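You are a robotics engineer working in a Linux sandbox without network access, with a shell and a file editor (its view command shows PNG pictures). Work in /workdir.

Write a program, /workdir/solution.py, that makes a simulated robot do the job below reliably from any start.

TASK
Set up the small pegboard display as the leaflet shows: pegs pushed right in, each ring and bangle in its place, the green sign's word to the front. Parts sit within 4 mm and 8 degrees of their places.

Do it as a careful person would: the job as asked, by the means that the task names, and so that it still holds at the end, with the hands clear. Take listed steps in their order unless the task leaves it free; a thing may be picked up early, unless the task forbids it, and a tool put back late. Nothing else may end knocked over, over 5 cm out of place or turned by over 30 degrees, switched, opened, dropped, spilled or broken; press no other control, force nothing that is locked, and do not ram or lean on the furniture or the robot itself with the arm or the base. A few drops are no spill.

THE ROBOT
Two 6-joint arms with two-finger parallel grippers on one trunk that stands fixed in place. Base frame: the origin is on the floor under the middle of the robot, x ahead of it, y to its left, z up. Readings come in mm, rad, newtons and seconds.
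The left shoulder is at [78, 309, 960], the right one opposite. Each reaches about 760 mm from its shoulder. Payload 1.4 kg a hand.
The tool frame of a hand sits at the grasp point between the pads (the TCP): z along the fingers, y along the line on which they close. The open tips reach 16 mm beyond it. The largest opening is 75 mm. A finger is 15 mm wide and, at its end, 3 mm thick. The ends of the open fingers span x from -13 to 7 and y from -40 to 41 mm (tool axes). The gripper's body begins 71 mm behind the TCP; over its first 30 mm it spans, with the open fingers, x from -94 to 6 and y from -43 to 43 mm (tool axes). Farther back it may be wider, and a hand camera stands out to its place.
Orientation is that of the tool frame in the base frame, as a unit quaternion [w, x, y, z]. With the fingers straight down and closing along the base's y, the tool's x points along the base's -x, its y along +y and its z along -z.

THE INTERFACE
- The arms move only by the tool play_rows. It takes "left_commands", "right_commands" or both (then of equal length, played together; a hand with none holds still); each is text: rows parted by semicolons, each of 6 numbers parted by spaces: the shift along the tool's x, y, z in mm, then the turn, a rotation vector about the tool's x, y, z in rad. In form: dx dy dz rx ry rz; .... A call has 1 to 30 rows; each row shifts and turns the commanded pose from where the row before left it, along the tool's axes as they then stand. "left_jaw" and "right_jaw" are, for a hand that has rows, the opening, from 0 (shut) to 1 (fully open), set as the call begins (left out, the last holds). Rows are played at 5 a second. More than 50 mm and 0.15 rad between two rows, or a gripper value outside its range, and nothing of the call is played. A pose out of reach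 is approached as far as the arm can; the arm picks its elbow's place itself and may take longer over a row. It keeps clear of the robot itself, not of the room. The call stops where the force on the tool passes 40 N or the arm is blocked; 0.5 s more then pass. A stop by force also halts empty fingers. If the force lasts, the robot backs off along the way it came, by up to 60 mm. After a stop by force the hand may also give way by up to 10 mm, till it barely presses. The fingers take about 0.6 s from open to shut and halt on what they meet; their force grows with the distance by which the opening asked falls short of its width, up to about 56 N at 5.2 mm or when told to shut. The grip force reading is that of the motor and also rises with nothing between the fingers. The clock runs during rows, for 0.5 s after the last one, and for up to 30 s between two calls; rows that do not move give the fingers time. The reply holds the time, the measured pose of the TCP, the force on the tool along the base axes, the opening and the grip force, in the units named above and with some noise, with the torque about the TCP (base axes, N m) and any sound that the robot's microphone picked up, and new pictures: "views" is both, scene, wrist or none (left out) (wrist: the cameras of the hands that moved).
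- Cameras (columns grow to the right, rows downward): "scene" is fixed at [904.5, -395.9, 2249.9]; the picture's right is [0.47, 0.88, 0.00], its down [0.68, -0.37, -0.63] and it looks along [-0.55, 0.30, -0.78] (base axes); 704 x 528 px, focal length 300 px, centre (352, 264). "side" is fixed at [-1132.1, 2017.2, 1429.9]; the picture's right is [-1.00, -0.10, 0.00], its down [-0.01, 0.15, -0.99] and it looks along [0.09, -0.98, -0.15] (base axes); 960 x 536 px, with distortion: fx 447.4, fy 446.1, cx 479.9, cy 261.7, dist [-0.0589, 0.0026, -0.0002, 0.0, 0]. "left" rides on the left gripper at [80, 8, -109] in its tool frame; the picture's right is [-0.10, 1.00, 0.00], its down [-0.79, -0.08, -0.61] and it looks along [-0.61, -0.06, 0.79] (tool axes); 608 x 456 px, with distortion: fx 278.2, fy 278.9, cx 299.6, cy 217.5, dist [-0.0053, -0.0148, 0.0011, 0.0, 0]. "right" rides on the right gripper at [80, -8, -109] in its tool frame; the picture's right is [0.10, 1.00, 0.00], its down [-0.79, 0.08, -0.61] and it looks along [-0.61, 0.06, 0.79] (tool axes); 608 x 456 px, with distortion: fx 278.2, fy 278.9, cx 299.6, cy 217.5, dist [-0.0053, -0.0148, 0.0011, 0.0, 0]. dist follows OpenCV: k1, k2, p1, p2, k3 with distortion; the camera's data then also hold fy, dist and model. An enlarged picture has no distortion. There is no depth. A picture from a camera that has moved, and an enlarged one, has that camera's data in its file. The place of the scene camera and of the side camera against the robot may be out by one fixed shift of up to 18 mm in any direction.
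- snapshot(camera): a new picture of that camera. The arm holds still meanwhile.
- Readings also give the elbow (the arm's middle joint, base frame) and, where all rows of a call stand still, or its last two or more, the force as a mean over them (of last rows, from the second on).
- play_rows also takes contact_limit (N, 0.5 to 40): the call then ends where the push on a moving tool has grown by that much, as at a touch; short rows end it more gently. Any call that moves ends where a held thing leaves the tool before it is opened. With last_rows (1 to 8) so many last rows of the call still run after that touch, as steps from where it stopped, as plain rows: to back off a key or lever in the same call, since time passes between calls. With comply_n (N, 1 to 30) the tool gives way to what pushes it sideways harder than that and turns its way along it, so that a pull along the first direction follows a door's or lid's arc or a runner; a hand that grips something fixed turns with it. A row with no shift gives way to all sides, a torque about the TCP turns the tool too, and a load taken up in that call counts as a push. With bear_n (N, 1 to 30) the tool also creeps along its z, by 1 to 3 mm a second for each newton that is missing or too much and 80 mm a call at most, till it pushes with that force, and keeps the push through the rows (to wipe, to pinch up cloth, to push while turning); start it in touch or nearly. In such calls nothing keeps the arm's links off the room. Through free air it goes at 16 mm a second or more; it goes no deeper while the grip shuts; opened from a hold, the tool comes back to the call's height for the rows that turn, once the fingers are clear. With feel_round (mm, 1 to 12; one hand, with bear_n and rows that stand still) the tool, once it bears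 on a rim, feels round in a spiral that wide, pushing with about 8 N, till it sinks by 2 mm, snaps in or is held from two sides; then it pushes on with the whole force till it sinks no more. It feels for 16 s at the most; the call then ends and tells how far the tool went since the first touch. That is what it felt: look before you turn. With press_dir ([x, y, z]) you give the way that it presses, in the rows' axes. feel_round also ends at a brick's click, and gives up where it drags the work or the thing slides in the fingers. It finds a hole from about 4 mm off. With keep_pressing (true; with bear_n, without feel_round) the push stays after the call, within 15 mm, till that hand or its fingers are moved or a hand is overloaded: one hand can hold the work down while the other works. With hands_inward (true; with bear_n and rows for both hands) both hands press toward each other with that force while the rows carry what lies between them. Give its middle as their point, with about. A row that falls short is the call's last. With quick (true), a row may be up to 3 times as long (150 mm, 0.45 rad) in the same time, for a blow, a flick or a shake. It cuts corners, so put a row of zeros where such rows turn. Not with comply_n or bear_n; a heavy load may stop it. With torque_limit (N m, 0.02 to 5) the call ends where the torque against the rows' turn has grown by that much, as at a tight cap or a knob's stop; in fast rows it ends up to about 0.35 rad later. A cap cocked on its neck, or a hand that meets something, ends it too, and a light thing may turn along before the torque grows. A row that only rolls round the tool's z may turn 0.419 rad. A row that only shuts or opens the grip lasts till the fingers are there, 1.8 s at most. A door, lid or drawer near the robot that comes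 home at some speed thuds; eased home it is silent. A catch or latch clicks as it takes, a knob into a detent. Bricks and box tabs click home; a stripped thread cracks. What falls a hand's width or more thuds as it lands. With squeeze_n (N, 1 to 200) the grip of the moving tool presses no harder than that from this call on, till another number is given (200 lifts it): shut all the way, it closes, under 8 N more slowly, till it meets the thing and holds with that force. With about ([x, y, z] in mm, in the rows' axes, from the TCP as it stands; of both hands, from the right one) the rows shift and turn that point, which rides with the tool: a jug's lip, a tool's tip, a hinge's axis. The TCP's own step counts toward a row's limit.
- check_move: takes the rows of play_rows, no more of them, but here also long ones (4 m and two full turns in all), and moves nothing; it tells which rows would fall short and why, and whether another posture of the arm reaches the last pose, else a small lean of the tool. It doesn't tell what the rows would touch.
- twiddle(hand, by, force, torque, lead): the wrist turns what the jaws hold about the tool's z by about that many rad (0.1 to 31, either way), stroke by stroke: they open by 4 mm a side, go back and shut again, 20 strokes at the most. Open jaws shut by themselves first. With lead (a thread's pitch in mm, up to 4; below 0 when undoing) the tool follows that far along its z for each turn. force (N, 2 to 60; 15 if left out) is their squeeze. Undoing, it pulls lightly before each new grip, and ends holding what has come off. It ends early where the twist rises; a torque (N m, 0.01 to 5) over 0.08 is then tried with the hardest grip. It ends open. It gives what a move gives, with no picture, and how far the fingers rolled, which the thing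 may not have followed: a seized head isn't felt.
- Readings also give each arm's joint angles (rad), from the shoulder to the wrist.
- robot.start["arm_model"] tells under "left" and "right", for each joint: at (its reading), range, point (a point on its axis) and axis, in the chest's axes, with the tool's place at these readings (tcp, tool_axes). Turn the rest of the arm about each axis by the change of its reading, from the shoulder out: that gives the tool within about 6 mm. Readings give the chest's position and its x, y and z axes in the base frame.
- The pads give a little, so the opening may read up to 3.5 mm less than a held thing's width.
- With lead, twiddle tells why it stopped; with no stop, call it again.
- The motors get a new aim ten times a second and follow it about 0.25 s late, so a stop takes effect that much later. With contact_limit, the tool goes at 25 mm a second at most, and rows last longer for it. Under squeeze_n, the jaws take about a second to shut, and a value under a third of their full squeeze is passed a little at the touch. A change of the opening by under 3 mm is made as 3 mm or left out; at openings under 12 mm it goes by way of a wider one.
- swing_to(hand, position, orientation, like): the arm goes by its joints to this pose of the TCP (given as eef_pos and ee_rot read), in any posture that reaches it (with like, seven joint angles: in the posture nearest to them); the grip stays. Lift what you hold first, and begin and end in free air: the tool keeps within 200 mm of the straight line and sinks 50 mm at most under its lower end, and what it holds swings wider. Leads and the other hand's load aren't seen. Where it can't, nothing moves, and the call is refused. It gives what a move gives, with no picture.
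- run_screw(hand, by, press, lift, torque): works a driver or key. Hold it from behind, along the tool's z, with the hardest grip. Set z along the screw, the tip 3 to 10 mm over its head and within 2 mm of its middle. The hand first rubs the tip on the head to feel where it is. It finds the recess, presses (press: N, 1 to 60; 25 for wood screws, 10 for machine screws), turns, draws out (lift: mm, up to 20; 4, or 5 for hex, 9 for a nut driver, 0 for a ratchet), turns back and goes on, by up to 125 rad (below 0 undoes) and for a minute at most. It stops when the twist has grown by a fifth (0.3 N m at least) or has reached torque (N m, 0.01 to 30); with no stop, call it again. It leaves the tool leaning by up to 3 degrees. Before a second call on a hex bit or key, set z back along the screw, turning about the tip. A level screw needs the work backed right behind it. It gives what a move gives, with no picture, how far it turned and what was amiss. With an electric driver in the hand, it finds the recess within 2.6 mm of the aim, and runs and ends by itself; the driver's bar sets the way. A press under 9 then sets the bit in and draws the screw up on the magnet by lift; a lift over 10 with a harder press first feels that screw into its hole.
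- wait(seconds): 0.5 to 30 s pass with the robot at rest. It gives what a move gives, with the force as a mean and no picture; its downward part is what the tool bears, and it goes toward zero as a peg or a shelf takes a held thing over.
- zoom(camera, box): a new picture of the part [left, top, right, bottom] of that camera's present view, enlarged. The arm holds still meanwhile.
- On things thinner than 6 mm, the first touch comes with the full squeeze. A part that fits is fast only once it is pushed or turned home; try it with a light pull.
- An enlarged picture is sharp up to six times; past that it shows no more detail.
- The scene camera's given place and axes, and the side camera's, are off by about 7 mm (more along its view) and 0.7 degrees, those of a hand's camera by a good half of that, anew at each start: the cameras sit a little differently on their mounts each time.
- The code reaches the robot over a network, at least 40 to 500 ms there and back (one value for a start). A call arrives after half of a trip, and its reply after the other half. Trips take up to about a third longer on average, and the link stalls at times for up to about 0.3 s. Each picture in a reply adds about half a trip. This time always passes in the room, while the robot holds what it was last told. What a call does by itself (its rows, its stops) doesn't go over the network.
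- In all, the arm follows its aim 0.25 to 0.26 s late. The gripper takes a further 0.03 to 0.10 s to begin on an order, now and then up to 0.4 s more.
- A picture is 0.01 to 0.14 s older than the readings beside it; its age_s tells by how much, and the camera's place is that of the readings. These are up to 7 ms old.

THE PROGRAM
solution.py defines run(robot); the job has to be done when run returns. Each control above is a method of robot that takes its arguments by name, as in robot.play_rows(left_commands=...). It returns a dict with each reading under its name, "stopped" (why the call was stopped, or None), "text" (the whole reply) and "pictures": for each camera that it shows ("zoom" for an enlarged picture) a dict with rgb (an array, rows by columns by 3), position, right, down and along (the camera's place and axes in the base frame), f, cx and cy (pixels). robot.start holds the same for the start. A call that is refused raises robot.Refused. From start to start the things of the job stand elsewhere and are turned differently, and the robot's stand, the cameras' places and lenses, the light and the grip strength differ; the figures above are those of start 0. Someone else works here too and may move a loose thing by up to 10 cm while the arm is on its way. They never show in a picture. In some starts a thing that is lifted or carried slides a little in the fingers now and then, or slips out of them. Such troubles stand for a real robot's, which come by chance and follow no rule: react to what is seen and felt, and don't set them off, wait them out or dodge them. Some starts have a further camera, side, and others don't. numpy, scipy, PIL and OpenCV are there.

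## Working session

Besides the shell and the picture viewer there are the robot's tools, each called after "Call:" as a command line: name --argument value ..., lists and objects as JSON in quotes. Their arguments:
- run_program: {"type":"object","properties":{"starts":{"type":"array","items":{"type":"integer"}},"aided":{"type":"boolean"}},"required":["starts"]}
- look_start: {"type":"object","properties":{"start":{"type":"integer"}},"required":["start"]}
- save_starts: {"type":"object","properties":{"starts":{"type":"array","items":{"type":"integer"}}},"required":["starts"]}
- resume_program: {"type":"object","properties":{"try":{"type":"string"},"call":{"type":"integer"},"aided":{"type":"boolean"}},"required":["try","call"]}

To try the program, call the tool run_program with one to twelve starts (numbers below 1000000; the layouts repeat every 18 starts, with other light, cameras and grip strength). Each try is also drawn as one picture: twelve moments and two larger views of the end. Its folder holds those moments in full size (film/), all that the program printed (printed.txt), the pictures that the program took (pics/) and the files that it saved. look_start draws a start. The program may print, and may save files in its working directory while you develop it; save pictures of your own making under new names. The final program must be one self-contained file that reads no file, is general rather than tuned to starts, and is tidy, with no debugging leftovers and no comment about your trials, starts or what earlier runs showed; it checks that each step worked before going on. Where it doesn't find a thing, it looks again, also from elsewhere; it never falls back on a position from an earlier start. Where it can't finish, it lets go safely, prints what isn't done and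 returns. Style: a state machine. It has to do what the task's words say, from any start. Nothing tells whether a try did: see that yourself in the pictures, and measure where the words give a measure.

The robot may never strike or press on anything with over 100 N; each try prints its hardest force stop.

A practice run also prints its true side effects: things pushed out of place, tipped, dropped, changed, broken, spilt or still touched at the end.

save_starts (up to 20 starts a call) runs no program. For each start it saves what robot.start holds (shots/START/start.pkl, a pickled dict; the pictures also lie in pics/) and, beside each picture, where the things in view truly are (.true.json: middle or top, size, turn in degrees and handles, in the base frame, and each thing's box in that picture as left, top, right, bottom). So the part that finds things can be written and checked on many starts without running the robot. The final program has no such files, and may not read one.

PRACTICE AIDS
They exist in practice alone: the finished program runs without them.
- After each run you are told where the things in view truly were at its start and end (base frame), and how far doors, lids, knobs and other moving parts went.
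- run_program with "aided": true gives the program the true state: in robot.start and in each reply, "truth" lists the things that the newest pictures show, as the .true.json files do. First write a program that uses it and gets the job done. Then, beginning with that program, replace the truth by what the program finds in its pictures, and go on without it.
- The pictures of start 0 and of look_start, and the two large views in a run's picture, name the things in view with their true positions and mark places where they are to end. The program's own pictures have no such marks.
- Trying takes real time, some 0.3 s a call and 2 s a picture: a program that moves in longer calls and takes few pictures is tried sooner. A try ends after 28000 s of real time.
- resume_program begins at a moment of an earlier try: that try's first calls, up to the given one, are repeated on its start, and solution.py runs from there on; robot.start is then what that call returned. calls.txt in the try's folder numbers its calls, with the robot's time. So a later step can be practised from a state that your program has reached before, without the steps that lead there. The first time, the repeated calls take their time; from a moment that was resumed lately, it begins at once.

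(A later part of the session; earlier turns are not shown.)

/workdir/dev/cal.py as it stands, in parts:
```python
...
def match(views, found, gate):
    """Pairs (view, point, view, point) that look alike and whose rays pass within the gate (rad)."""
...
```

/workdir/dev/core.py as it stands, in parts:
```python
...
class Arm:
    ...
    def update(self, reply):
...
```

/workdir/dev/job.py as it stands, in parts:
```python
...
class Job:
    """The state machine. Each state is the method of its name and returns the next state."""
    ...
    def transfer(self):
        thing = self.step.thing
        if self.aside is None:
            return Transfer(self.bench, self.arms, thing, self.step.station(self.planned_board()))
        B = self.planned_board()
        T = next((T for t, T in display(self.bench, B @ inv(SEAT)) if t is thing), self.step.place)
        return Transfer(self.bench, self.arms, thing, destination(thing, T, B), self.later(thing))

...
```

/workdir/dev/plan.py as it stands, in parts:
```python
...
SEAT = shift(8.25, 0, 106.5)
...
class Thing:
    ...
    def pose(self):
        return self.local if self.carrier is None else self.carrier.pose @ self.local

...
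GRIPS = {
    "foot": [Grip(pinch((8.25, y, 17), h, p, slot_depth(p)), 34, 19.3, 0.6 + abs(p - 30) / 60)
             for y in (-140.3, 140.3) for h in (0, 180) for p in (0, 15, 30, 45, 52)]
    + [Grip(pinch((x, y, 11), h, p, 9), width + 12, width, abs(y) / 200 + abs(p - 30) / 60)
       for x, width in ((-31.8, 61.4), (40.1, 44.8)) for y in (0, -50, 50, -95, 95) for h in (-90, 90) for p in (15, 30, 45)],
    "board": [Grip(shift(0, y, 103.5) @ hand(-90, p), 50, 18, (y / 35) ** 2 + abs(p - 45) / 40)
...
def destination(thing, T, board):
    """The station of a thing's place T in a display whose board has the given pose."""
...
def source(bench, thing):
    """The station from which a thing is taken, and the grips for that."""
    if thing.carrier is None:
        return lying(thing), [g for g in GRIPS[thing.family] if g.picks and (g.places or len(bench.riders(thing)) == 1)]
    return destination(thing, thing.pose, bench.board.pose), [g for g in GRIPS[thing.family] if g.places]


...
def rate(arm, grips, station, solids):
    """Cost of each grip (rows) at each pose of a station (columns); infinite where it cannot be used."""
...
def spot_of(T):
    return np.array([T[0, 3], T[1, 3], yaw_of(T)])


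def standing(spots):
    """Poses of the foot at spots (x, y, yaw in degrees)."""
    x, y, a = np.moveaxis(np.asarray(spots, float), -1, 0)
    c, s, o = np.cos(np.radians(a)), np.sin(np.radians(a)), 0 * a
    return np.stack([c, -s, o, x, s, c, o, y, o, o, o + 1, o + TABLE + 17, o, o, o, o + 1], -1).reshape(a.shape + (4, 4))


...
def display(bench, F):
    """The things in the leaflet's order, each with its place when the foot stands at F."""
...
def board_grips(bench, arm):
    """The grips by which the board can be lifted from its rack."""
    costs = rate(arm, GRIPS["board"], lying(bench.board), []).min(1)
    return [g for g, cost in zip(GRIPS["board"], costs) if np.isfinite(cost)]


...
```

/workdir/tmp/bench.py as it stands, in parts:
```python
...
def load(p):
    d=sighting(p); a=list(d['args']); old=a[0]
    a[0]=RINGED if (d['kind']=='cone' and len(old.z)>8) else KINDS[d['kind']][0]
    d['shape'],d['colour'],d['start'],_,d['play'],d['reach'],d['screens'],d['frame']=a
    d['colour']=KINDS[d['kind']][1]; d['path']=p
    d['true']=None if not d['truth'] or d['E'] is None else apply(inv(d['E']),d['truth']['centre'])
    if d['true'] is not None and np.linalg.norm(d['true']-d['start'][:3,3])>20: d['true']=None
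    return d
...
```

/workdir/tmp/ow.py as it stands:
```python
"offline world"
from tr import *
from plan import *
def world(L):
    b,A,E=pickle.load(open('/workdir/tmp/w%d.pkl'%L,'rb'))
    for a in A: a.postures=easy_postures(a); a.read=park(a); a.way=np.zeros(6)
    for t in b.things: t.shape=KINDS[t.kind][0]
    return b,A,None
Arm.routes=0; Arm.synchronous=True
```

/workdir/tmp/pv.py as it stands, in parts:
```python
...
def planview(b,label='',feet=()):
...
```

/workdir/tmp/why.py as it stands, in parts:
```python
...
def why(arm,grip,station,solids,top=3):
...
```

```bash
cd /workdir/tmp; export OMP_NUM_THREADS=1 OPENBLAS_NUM_THREADS=1; cat > fm.py <<'EOT'
"mount costs by thing over foot spots (no loose things)"
from ow import *
import time
np.set_printoptions(precision=1,suppress=True,linewidth=200)
b,A,_=world(int(sys.argv[1]))
def costs(F):
    solids=b.foot.solids(F); out=[]
    for th,T in display(b,F):
        grips=board_grips(b,A[0]) if th is b.board else [g for g in GRIPS[th.family] if g.places]
        st=destination(th,T,F@SEAT); t=time.time()
        out.append([rate(a,grips,st,solids).min() for a in A]); TT[th.family]=TT.get(th.family,0)+time.time()-t
        solids=solids+th.solids(T)
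    return np.array(out)
TT={}
print('board pegs*6 shelf cones*2 bangles*4 sign')
for yaw in (-10,0,10,20,30):
  for y in (-100,0,100):
    for x in (480,520,560,600,640):
        c=costs(standing([x,y,yaw])).min(1)
        print(yaw,y,x,' '.join('%4.1f'%v if v<99 else '   -' for v in c))
print({k:round(v/75,3) for k,v in TT.items()})
EOT
python fm.py 16
```

```text
board pegs*6 shelf cones*2 bangles*4 sign
-10 -100 480  3.0  1.7  1.7  1.2  0.7  0.7  0.6  1.9  1.9  1.6  1.3  1.0  1.0  2.1  0.9
-10 -100 520    -  1.3  1.5  0.8  0.7  0.7  0.6  1.5  2.4  1.7  1.1  1.0  1.0  2.1  1.0
-10 -100 560    -  1.4  1.0  0.7  0.7  0.7  0.6  1.3    -  1.8  1.0  1.0  0.9  2.1    -
-10 -100 600    -  1.1  0.9  0.7  0.7  0.7  0.6  1.2    -  2.0  1.0  0.9  1.0  2.1    -
-10 -100 640    -  1.0  0.8  0.6  0.6  0.6  0.6  1.1    -    -  0.9  0.8  1.0  2.1    -
-10 0 480  1.8  1.4  1.7  1.5  0.7  0.7  0.7  2.1    -  1.7  1.4  1.3  1.1  2.1  0.9
-10 0 520    -  1.1  1.5  1.3  0.6  0.7  0.7  1.4    -  1.9  1.2  1.3  1.0  2.1  1.6
-10 0 560    -  0.9  1.3  0.9  0.6  0.7  0.7  1.2    -  2.6  1.0  1.2  1.0  2.1    -
-10 0 600    -  0.9  1.1  0.8  0.6  0.7  0.7  1.1    -    -  0.9  1.1  1.0  2.0    -
-10 0 640    -  0.8  1.0  0.7  0.6  0.7  0.7  1.1    -    -  1.0  1.0  0.9  2.0    -
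-10 100 480    -  1.1  1.4  1.2  0.7  0.7  0.7  2.8  3.9    -  1.5  1.3  1.2  2.1  1.4
-10 100 520    -  1.1  1.3  1.1  0.6  0.6  0.7  1.1  3.9    -  1.3  1.2  1.2  2.1    -
-10 100 560    -  1.0  0.9  1.0  0.8  0.6  0.7  1.3  3.9    -  1.2  1.1  1.2  2.0    -
-10 100 600    -  1.2  0.9  0.8  0.9  0.6  0.7  1.2  3.9    -  1.2  1.0  1.1  2.1    -
-10 100 640    -  1.7  0.8  0.8  0.9  0.6  0.7  2.1  4.8    -  1.2  1.0  1.1  2.1    -
0 -100 480  1.4  1.9  1.6  1.0  0.8  0.7  0.6  1.8  1.6  2.0  1.3  1.1  1.1  2.0  1.3
0 -100 520  2.8  1.6  1.2  0.7  0.7  0.7  0.6  1.2  1.7  2.8  1.1  1.0  1.1  1.8    -
0 -100 560    -  1.4  0.9  0.6  0.7  0.6  0.6  1.1  2.3    -  1.1  1.0  1.0  1.9    -
0 -100 600    -  1.1  0.9  0.6  0.7  0.6  0.6  1.1  3.5    -  1.0  0.9  1.0  2.0    -
0 -100 640    -  1.0  0.9  0.8  0.7  0.6  0.8  1.0    -    -  1.0  0.7  1.3  2.1    -
0 0 480  0.7  1.7  2.0  1.1  0.7  0.8  0.7  3.9  1.8  1.6  1.1  1.3  1.1  2.2  1.2
0 0 520  1.5  1.6  1.6  0.9  0.7  0.7  0.7  1.4  2.1  1.7  1.0  1.2  1.0  2.0    -
0 0 560    -  1.0  1.5  0.7  0.7  0.7  0.7  1.2  3.0  2.1  1.0  1.1  1.0  2.1    -
0 0 600    -  0.9  1.2  0.7  0.7  0.8  0.6  1.1    -  3.1  0.9  1.0  0.9  2.1    -
0 0 640    -  0.9  1.0  0.7  0.6  0.7  0.6  1.1    -    -  0.8  1.0  0.8  2.1    -
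0 100 480  0.8  1.6  1.7  1.4  0.6  0.7  0.8  3.0    -  2.0  1.1  1.3  1.3  2.1  1.4
0 100 520  1.6  1.3  1.5  1.2  0.6  0.7  0.8  1.2    -  3.2  0.9  1.2  1.2  2.1    -
0 100 560    -  0.8  1.0  1.2  0.6  0.7  0.7  1.1    -    -  1.0  1.1  1.1  2.1    -
0 100 600    -  1.0  0.9  0.9  0.6  0.6  0.8  1.1    -    -  1.0  1.1  1.0  2.1    -
0 100 640    -  1.2  0.9  0.8  0.8  0.6  0.7  1.1    -    -  1.2  0.9  1.0  2.0    -
10 -100 480  0.7  1.4  1.2  0.7  0.7  0.7  0.7  2.1  1.5  3.7  1.3  1.6  1.2  1.5  1.4
10 -100 520  1.3  1.4  1.1  0.7  0.7  0.6  0.6  1.4  1.7    -  1.2  1.2  1.3  1.7  5.5
10 -100 560  2.8  1.2  0.8  0.8  0.7  0.6  0.8  1.2  1.9    -  1.1  0.9  1.2  1.8    -
10 -100 600    -  1.0  0.8  1.0  0.7  0.6  0.9  1.1  3.1    -  1.0  0.8  1.3  1.8    -
10 -100 640    -  0.9  0.8  1.3  0.6  0.6  0.9  1.1    -    -  1.0  1.1  1.2  2.1    -
10 0 480  0.5  2.5  1.5  0.9  0.8  0.7  0.6  1.8  1.6  2.0  1.2  1.3  1.3  2.1  0.9
10 0 520  0.7  2.0  1.3  0.7  0.8  0.7  0.6  1.5  1.6  2.4  1.1  1.1  1.2  1.8  1.5
10 0 560  1.4  1.7  1.2  0.7  0.8  0.7  0.6  1.4  1.7  2.9  1.0  1.0  1.1  1.8    -
10 0 600  3.2  1.1  1.0  0.6  0.7  0.7  0.6  1.2  1.8    -  1.0  1.0  1.1  1.9    -
10 0 640    -  1.0  0.9  0.6  0.7  0.6  0.6  1.1  3.6    -  0.9  1.0  1.0  1.9    -
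10 100 480  0.6  1.9  2.2  1.1  0.7  0.8  0.7  4.0  1.8  1.9  1.0  1.3  1.2  2.1  0.9
10 100 520  0.6  1.4  1.9  0.9  0.7  0.8  0.7  1.6  2.0  1.9  1.0  1.2  1.1  2.0  1.0
10 100 560  1.5  0.9  1.2  0.8  0.6  0.7  0.7  1.1  2.3  2.0  0.9  1.1  1.0  2.0    -
10 100 600  5.1  0.9  1.0  0.8  0.6  0.7  0.7  1.1  3.7  2.2  0.8  1.1  1.0  2.1    -
10 100 640    -  0.8  0.9  0.7  0.6  0.6  0.6  1.1    -  2.9  1.0  1.0  0.9  2.0    -
20 -100 480  0.6  0.9  0.9  0.8  0.8  0.8  0.8  2.1  1.7  2.1  1.1  1.3  1.1  1.3  0.8
20 -100 520  0.8  1.0  0.9  1.0  0.7  0.7  0.8  1.2  1.9    -  1.0  1.1  1.3  1.6  1.6
20 -100 560  1.4  0.9  0.8  1.1  0.7  0.7  1.0  1.1  2.7    -  1.1  1.3  1.2  1.9    -
20 -100 600  2.8  0.8  1.0  1.3  0.6  0.6  0.9  1.1    -    -  1.1  1.4  1.2  2.2    -
20 -100 640    -  0.8  1.0  1.4  0.6  0.8  0.8  1.3    -    -  1.1  1.3  1.2  2.1    -
20 0 480  0.5  1.3  1.0  0.8  0.7  0.7  0.7  3.4  1.5  2.0  1.2  1.4  1.2  1.4  0.7
20 0 520  0.5  1.4  1.0  0.7  0.7  0.7  0.7  1.7  1.5  2.1  1.2  1.4  1.2  1.5  0.8
20 0 560  0.8  1.2  0.9  0.6  0.7  0.6  0.6  1.5  1.6  3.5  1.2  1.4  1.3  1.7  1.7
20 0 600  1.5  1.2  0.8  0.7  0.7  0.6  0.6  1.3  1.8    -  1.1  1.2  1.2  1.7    -
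20 0 640  3.1  1.1  0.8  0.8  0.7  0.6  0.8  1.2  2.2    -  1.0  0.8  1.2  1.8    -
20 100 480  0.5  1.8  1.4  0.7  0.8  0.7  0.7  2.0  1.5  1.9  1.0  1.4  1.3  1.7  0.7
20 100 520  0.5  1.5  1.4  0.7  0.7  0.7  0.7  1.8  1.6  1.9  1.0  1.3  1.3  1.7  0.8
20 100 560  0.7  1.1  1.2  0.7  0.7  0.7  0.6  1.3  1.6  2.0  0.9  1.1  1.2  1.8  1.2
20 100 600  1.4  0.9  1.2  0.7  0.7  0.7  0.6  1.2  1.7  3.0  0.9  1.0  1.1  1.8    -
20 100 640  3.1  0.8  1.0  0.7  0.6  0.6  0.6  1.1  1.7    -  0.8  1.0  1.1  1.9    -
30 -100 480  0.5  0.9  0.9  1.0  0.8  0.8  1.0  4.1  1.6  1.8  1.2  1.2  1.2  1.6  0.8
30 -100 520  0.7  0.8  0.9  1.2  0.8  0.8  1.1  1.6  1.6  2.9  1.1  1.2  1.2  2.2  1.2
30 -100 560  1.3  0.9  1.0  1.6  0.8  0.8  1.0  1.5  2.4    -  1.1  1.2  1.2  2.1  2.0
30 -100 600  1.9  0.9  1.2  1.5  0.8  0.8  0.8  1.4  4.0    -  1.1  1.3  1.2  2.1    -
30 -100 640  3.0  0.9  1.3  1.2  0.7  0.8  0.7  1.4    -    -  1.0  1.3  1.1  2.1    -
30 0 480  0.4  0.8  0.8  0.8  0.8  0.8  0.8  2.4  1.5  1.6  1.1  1.2  1.1  1.3  0.6
30 0 520  0.5  0.9  0.9  0.8  0.8  0.8  0.8  1.5  1.5  1.6  1.1  1.2  1.1  1.3  0.7
30 0 560  0.7  1.0  0.9  0.8  0.8  0.7  0.8  1.3  1.6  1.9  1.0  1.3  1.2  1.3  1.1
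30 0 600  1.2  0.9  0.8  1.0  0.7  0.7  0.8  1.2  2.2    -  1.1  1.0  1.2  1.7  2.0
30 0 640  2.0  0.8  0.8  1.0  0.6  0.6  0.7  1.1  5.6    -  1.1  1.2  1.1  2.1    -
30 100 480  0.5  1.0  0.9  0.8  0.8  0.8  0.8    -  1.4  1.8  1.2  1.3  1.2  1.3  0.6
30 100 520  0.5  1.2  1.0  0.7  0.7  0.7  0.7  1.8  1.5  2.0  1.1  1.4  1.2  1.4  0.7
30 100 560  0.5  1.2  1.0  0.7  0.7  0.7  0.7  1.7  1.6  2.0  1.0  1.4  1.2  1.5  0.8
30 100 600  0.7  1.2  0.9  0.6  0.7  0.7  0.6  1.4  1.7  2.5  1.0  1.2  1.2  1.7  1.6
30 100 640  1.4  1.0  0.8  0.6  0.6  0.6  0.6  1.2  1.8    -  1.0  1.0  1.0  1.7    -
{'board': 0.003, 'peg': 0.051, 'shelf': 0.015, 'cone': 0.039, 'bangle': 0.152, 'sign': 0.002}
```

```bash
cd /workdir/tmp; export OMP_NUM_THREADS=1 OPENBLAS_NUM_THREADS=1; cat > wd.py <<'EOT'
"why for a dry-run failure"
from pv import *
from why import why
import job
from job import *
d,state=pickle.load(open('dry%s.pkl'%sys.argv[1],'rb'))
j=Job.__new__(Job); j.__dict__.update(d)
for t in j.bench.things: t.shape=KINDS[t.kind][0]
th=j.step.thing; print(state,th.kind,th.pose[:3,3],j.aside is not None,spot_of(j.bench.foot.pose))
cv2.imwrite('m.png',cv2.resize(planview(j.bench,'',[] if j.course is None else [standing(j.course[-1])]),None,fx=2,fy=2))
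if __name__=='__main__':
  plan=j.transfer()
  if not th.holder:
    st,grips=source(j.bench,th)
    for arm in j.arms:
        print(rate(arm,grips,st,plan.solids).min(1),rate(arm,grips,st,plan.later).min(1))
        for n,g in enumerate(grips):
            print(arm.name,n,end=''); why(arm,g,st,plan.later,1)
EOT
python wd.py 16
```

```text
State.PICK peg [425.04 199.86 759.12] True [588.06  91.75  27.94]
[inf inf inf inf inf inf inf] [inf inf inf inf inf inf inf]
left 0  like 0 room [-0.22 -0.25 -0.31 -0.24 -0.3 ] free [-39.75 -37.7  -40.41 -37.48 -40.11] jump 0.11 worst 4 ('Box', array([  9. , 130. , 117.5]), array([595.35,  95.62, 863.5 ]))
left 1  like 0 room [0.33 0.26 0.16 0.28 0.17] free [-49.89 -49.87 -49.86 -49.88 -49.86] jump 0.16 worst 4 ('Box', array([  9. , 130. , 117.5]), array([595.35,  95.62, 863.5 ]))
left 2  like 0 room [0.65 0.58 0.48 0.59 0.49] free [-35.88 -35.89 -28.97 -35.89 -31.52] jump 0.17 worst 4 ('Box', array([  9. , 130. , 117.5]), array([595.35,  95.62, 863.5 ]))
left 3  like 0 room [0.95 0.87 0.77 0.89 0.78] free [-17.89 -17.91  -5.05 -17.9   -7.27] jump 0.18 worst 4 ('Box', array([  9. , 130. , 117.5]), array([595.35,  95.62, 863.5 ]))
left 4  like 0 room [1.18 1.16 1.04 1.17 1.05] free [-3.87  2.   10.37  1.43 10.37] jump 0.19 worst 3 ('Box', array([ 62.5, 150. ,  17. ]), array([588.06,  91.75, 757.  ]))
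left 5  like 0 room [0.96 0.98 1.03 0.98 1.02] free [-2.49  5.93 25.42  2.43 25.42] jump 0.21 worst 3 ('Box', array([ 62.5, 150. ,  17. ]), array([588.06,  91.75, 757.  ]))
left 6  like 0 room [0.78 0.79 0.82 0.79 0.82] free [-2.81  5.23 30.    2.26 30.  ] jump 0.23 worst 3 ('Box', array([ 62.5, 150. ,  17. ]), array([588.06,  91.75, 757.  ]))
[inf inf inf inf inf inf inf] [inf inf inf inf inf inf inf]
right 0  like 0 room [-0.21 -0.21 -0.21 -0.21 -0.21] free [-8.35 10.71 30.    7.54 30.  ] jump 0.09 worst 30 ('Box', array([ 22., 115.,   8.]), array([379.95, 120.83, 748.  ]))
right 1  like 0 room [-0.21 -0.21 -0.21 -0.21 -0.21] free [-11.11   8.29  30.     5.07  30.  ] jump 0.09 worst 30 ('Box', array([ 22., 115.,   8.]), array([379.95, 120.83, 748.  ]))
right 2  like 0 room [-0.21 -0.21 -0.21 -0.21 -0.21] free [-11.4    5.7   29.     3.85  26.71] jump 0.09 worst 30 ('Box', array([ 22., 115.,   8.]), array([379.95, 120.83, 748.  ]))
right 3  like 0 room [-0.21 -0.21 -0.21 -0.21 -0.21] free [-11.88  -0.41  26.98  -3.24  24.53] jump 0.09 worst 30 ('Box', array([ 22., 115.,   8.]), array([379.95, 120.83, 748.  ]))
right 4  like 0 room [-0.21 -0.21 -0.21 -0.21 -0.21] free [-8.15 -0.64 27.55 -3.86 25.07] jump 0.09 worst 30 ('Box', array([ 22., 115.,   8.]), array([379.95, 120.83, 748.  ]))
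right 5  like 0 room [-0.21 -0.21 -0.21 -0.21 -0.21] free [-2.69  3.17 29.86  0.63 27.41] jump 0.10 worst 30 ('Box', array([ 22., 115.,   8.]), array([379.95, 120.83, 748.  ]))
right 6  like 0 room [-0.21 -0.21 -0.21 -0.21 -0.21] free [-0.59  7.17 30.    4.84 30.  ] jump 0.10 worst 30 ('Box', array([ 22., 115.,   8.]), array([379.95, 120.83, 748.  ]))
```

View /workdir/tmp/m.png

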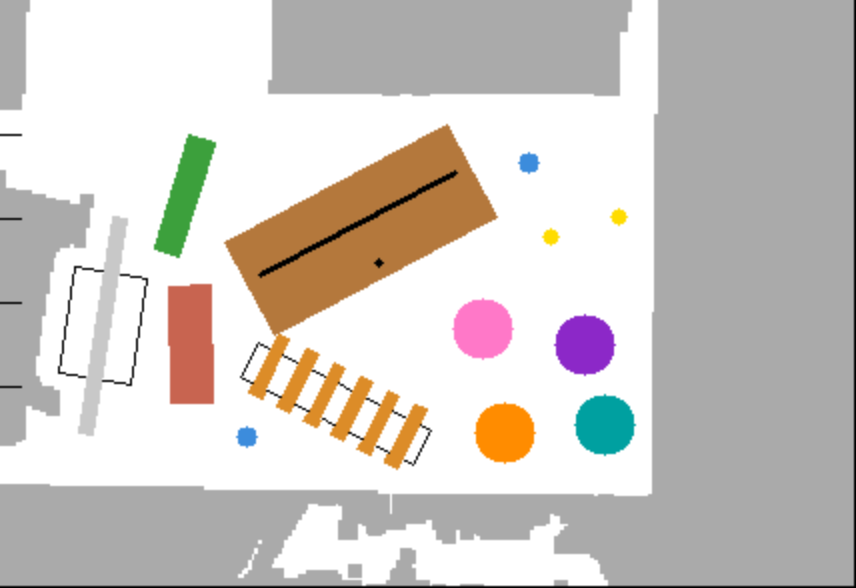

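```bash
cd /workdir/tmp; export OMP_NUM_THREADS=1 OPENBLAS_NUM_THREADS=1; cat lg.py | head -40; cat ../dev/rec.py; ls ../runs | grep -E '^06[01]'
```

```text
"offline access to a run: job state at a mark and arm poses at calls"
import sys; sys.path.insert(0,'/workdir/dev')
from dbg import *
import os
def at(run,call):
    f='/workdir/runs/'+run
    m=max(int(x[:-4]) for x in os.listdir(f+'/marks') if int(x[:-4])<=call)
    j,state,E,start=unmark(f,m); return j,state,E,m
def replay(run,c0,c1):
    j,state,E,m=at(run,c0)
    for e in pickle.load(open('/workdir/runs/%s/log.pkl'%run,'rb')):
        if m<e['n']<=c1:
            if 'left_eef_pos' in e['r']:
                for a in j.arms: a.update(e['r'])
            if e['n']>=c0: yield e,j

def sighting(path):
    d=pickle.load(open(path,'rb')); v=d['view']; v.rgb=cv2.imdecode(v.rgb,1); v.open=v.free(); return d
def views_of(run):
    f='/workdir/runs/'+run; log=pickle.load(open(f+'/log.pkl','rb')); pics=sorted(glob.glob(f+'/pics/*.json'),key=lambda p:int(os.path.basename(p).split('_')[0]))
    shots=[e for e in log if e['name'] in('zoom','snapshot')]; out={}
    for e,p in zip(shots,pics[-len(shots):]):
        for e2,j in replay(run,e['n']-1,e['n']): pass
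        d=json.load(open(p)); d['rgb']=cv2.imread(p[:-4]+'png')[...,::-1]
        out[e['n']]=View(next(a for a in j.arms if a.name==e['kw']['camera']),d),j
    return out
"development only: logs calls and saves state"
import pickle, time, io, numpy as np
np.set_printoptions(precision=2,suppress=True,linewidth=200)
class Rec:
    def __init__(s,robot):
        s.robot=robot; s.start=robot.start; s.Refused=robot.Refused; s.log=[]; s.n=0; s.truth=robot.start.get('truth')
    def __getattr__(s,name):
        if name.startswith('__'): raise AttributeError(name)
        f=getattr(s.robot,name)
        def g(**kw):
            s.n+=1; r=f(**kw)
            if r.get('truth'): s.truth=r['truth']
            s.log.append(dict(n=s.n,name=name,kw=kw,r={k:v for k,v in r.items() if k!='pictures'}))
            return r
        return g
    def save(s): pickle.dump(s.log,open('log.pkl','wb'))
    def mark(s,tag,state):
        class P(pickle.Pickler):
            def persistent_id(self,o): return 'robot' if o is s else None
        with open('mark_%s.pkl'%tag,'wb') as f: P(f).dump((s.n,s.start,state))
        print('MARK',tag,s.n)
    def load(s,path):
        class U(pickle.Unpickler):
            def persistent_load(self,o): return s
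        s.n,s.start,state=U(open(path,'rb')).load(); return state
060_start44
060_start45
060_start47
060_start49
060_start50
060_start51
060_start53
060_start54
061_start55
061_start56
061_start57
061_start58
061_start59
061_start60
061_start61
061_start63
```

```bash
cd /workdir/tmp; export OMP_NUM_THREADS=1 OPENBLAS_NUM_THREADS=1; cat > t20.py <<'EOT'
import glob,re,pickle,numpy as np,os
rows=[]
for f in sorted(glob.glob('/workdir/runs/06[01]_*')):
    if not os.path.exists(f+'/log.pkl'): continue
    log={e['n']:e for e in pickle.load(open(f+'/log.pkl','rb'))}
    st=''
    for l in open(f+'/log.txt'):
        m=re.match(r'\[(\d+)\] ([A-Z_]+) (\w*)',l)
        if m: st=m[2]+' '+m[3]
        m=re.match(r'\[(\d+)\]\s+settle (\S+) in (\d+)',l)
        if m and int(m[3])>0:
            e=log[int(m[1])]; a='left' if 'left_commands' in e['kw'] else 'right'
            q=e['r'][a+'_joint angles']; rows.append((q[3],float(m[2]),int(m[3]),st,q[1]))
q2=np.array([r[0] for r in rows]); r=np.array([min(r[1],9) for r in rows]); n=np.array([r[2] for r in rows])
pl=np.array([r[3].startswith('PLACE') and 'peg' not in r[3] for r in rows])
for name,sel in(('all',q2>0),('place',pl)):
  for a,b in zip([0,.8,.9,1,1.1,1.2,1.3,1.5,1.8,2.2],[.8,.9,1,1.1,1.2,1.3,1.5,1.8,2.2,3.1]):
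    k=(q2>=a)&(q2<b)&sel
    if k.any(): print(name,a,b,k.sum(),'mean %.2f p90 %.2f >2.5 %.2f tries %.1f'%(r[k].mean(),np.percentile(r[k],90),(r[k]>2.5).mean(),n[k].mean()))
EOT
python t20.py
```

```text
all 0 0.8 12 mean 2.12 p90 3.84 >2.5 0.33 tries 4.3
all 0.8 0.9 12 mean 2.40 p90 4.13 >2.5 0.33 tries 6.6
all 0.9 1 27 mean 1.75 p90 4.31 >2.5 0.22 tries 4.5
all 1 1.1 58 mean 1.00 p90 1.80 >2.5 0.05 tries 5.0
all 1.1 1.2 60 mean 0.96 p90 1.66 >2.5 0.03 tries 4.9
all 1.2 1.3 49 mean 1.04 p90 1.34 >2.5 0.08 tries 4.7
all 1.3 1.5 108 mean 0.89 p90 1.26 >2.5 0.01 tries 3.4
all 1.5 1.8 188 mean 0.80 p90 1.16 >2.5 0.01 tries 3.4
all 1.8 2.2 325 mean 0.82 p90 1.20 >2.5 0.02 tries 3.3
all 2.2 3.1 288 mean 0.69 p90 1.05 >2.5 0.00 tries 3.2
place 0 0.8 6 mean 2.51 p90 5.11 >2.5 0.33 tries 5.2
place 0.8 0.9 9 mean 2.63 p90 5.12 >2.5 0.33 tries 7.2
place 0.9 1 21 mean 1.88 p90 4.45 >2.5 0.24 tries 4.9
place 1 1.1 32 mean 1.10 p90 2.14 >2.5 0.06 tries 5.3
place 1.1 1.2 35 mean 0.99 p90 2.01 >2.5 0.03 tries 5.5
place 1.2 1.3 19 mean 1.21 p90 1.72 >2.5 0.11 tries 5.2
place 1.3 1.5 57 mean 0.89 p90 1.36 >2.5 0.02 tries 3.9
place 1.5 1.8 69 mean 0.75 p90 1.29 >2.5 0.00 tries 3.6
place 1.8 2.2 133 mean 0.82 p90 1.34 >2.5 0.03 tries 3.4
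place 2.2 3.1 100 mean 0.61 p90 0.96 >2.5 0.00 tries 3.3
```

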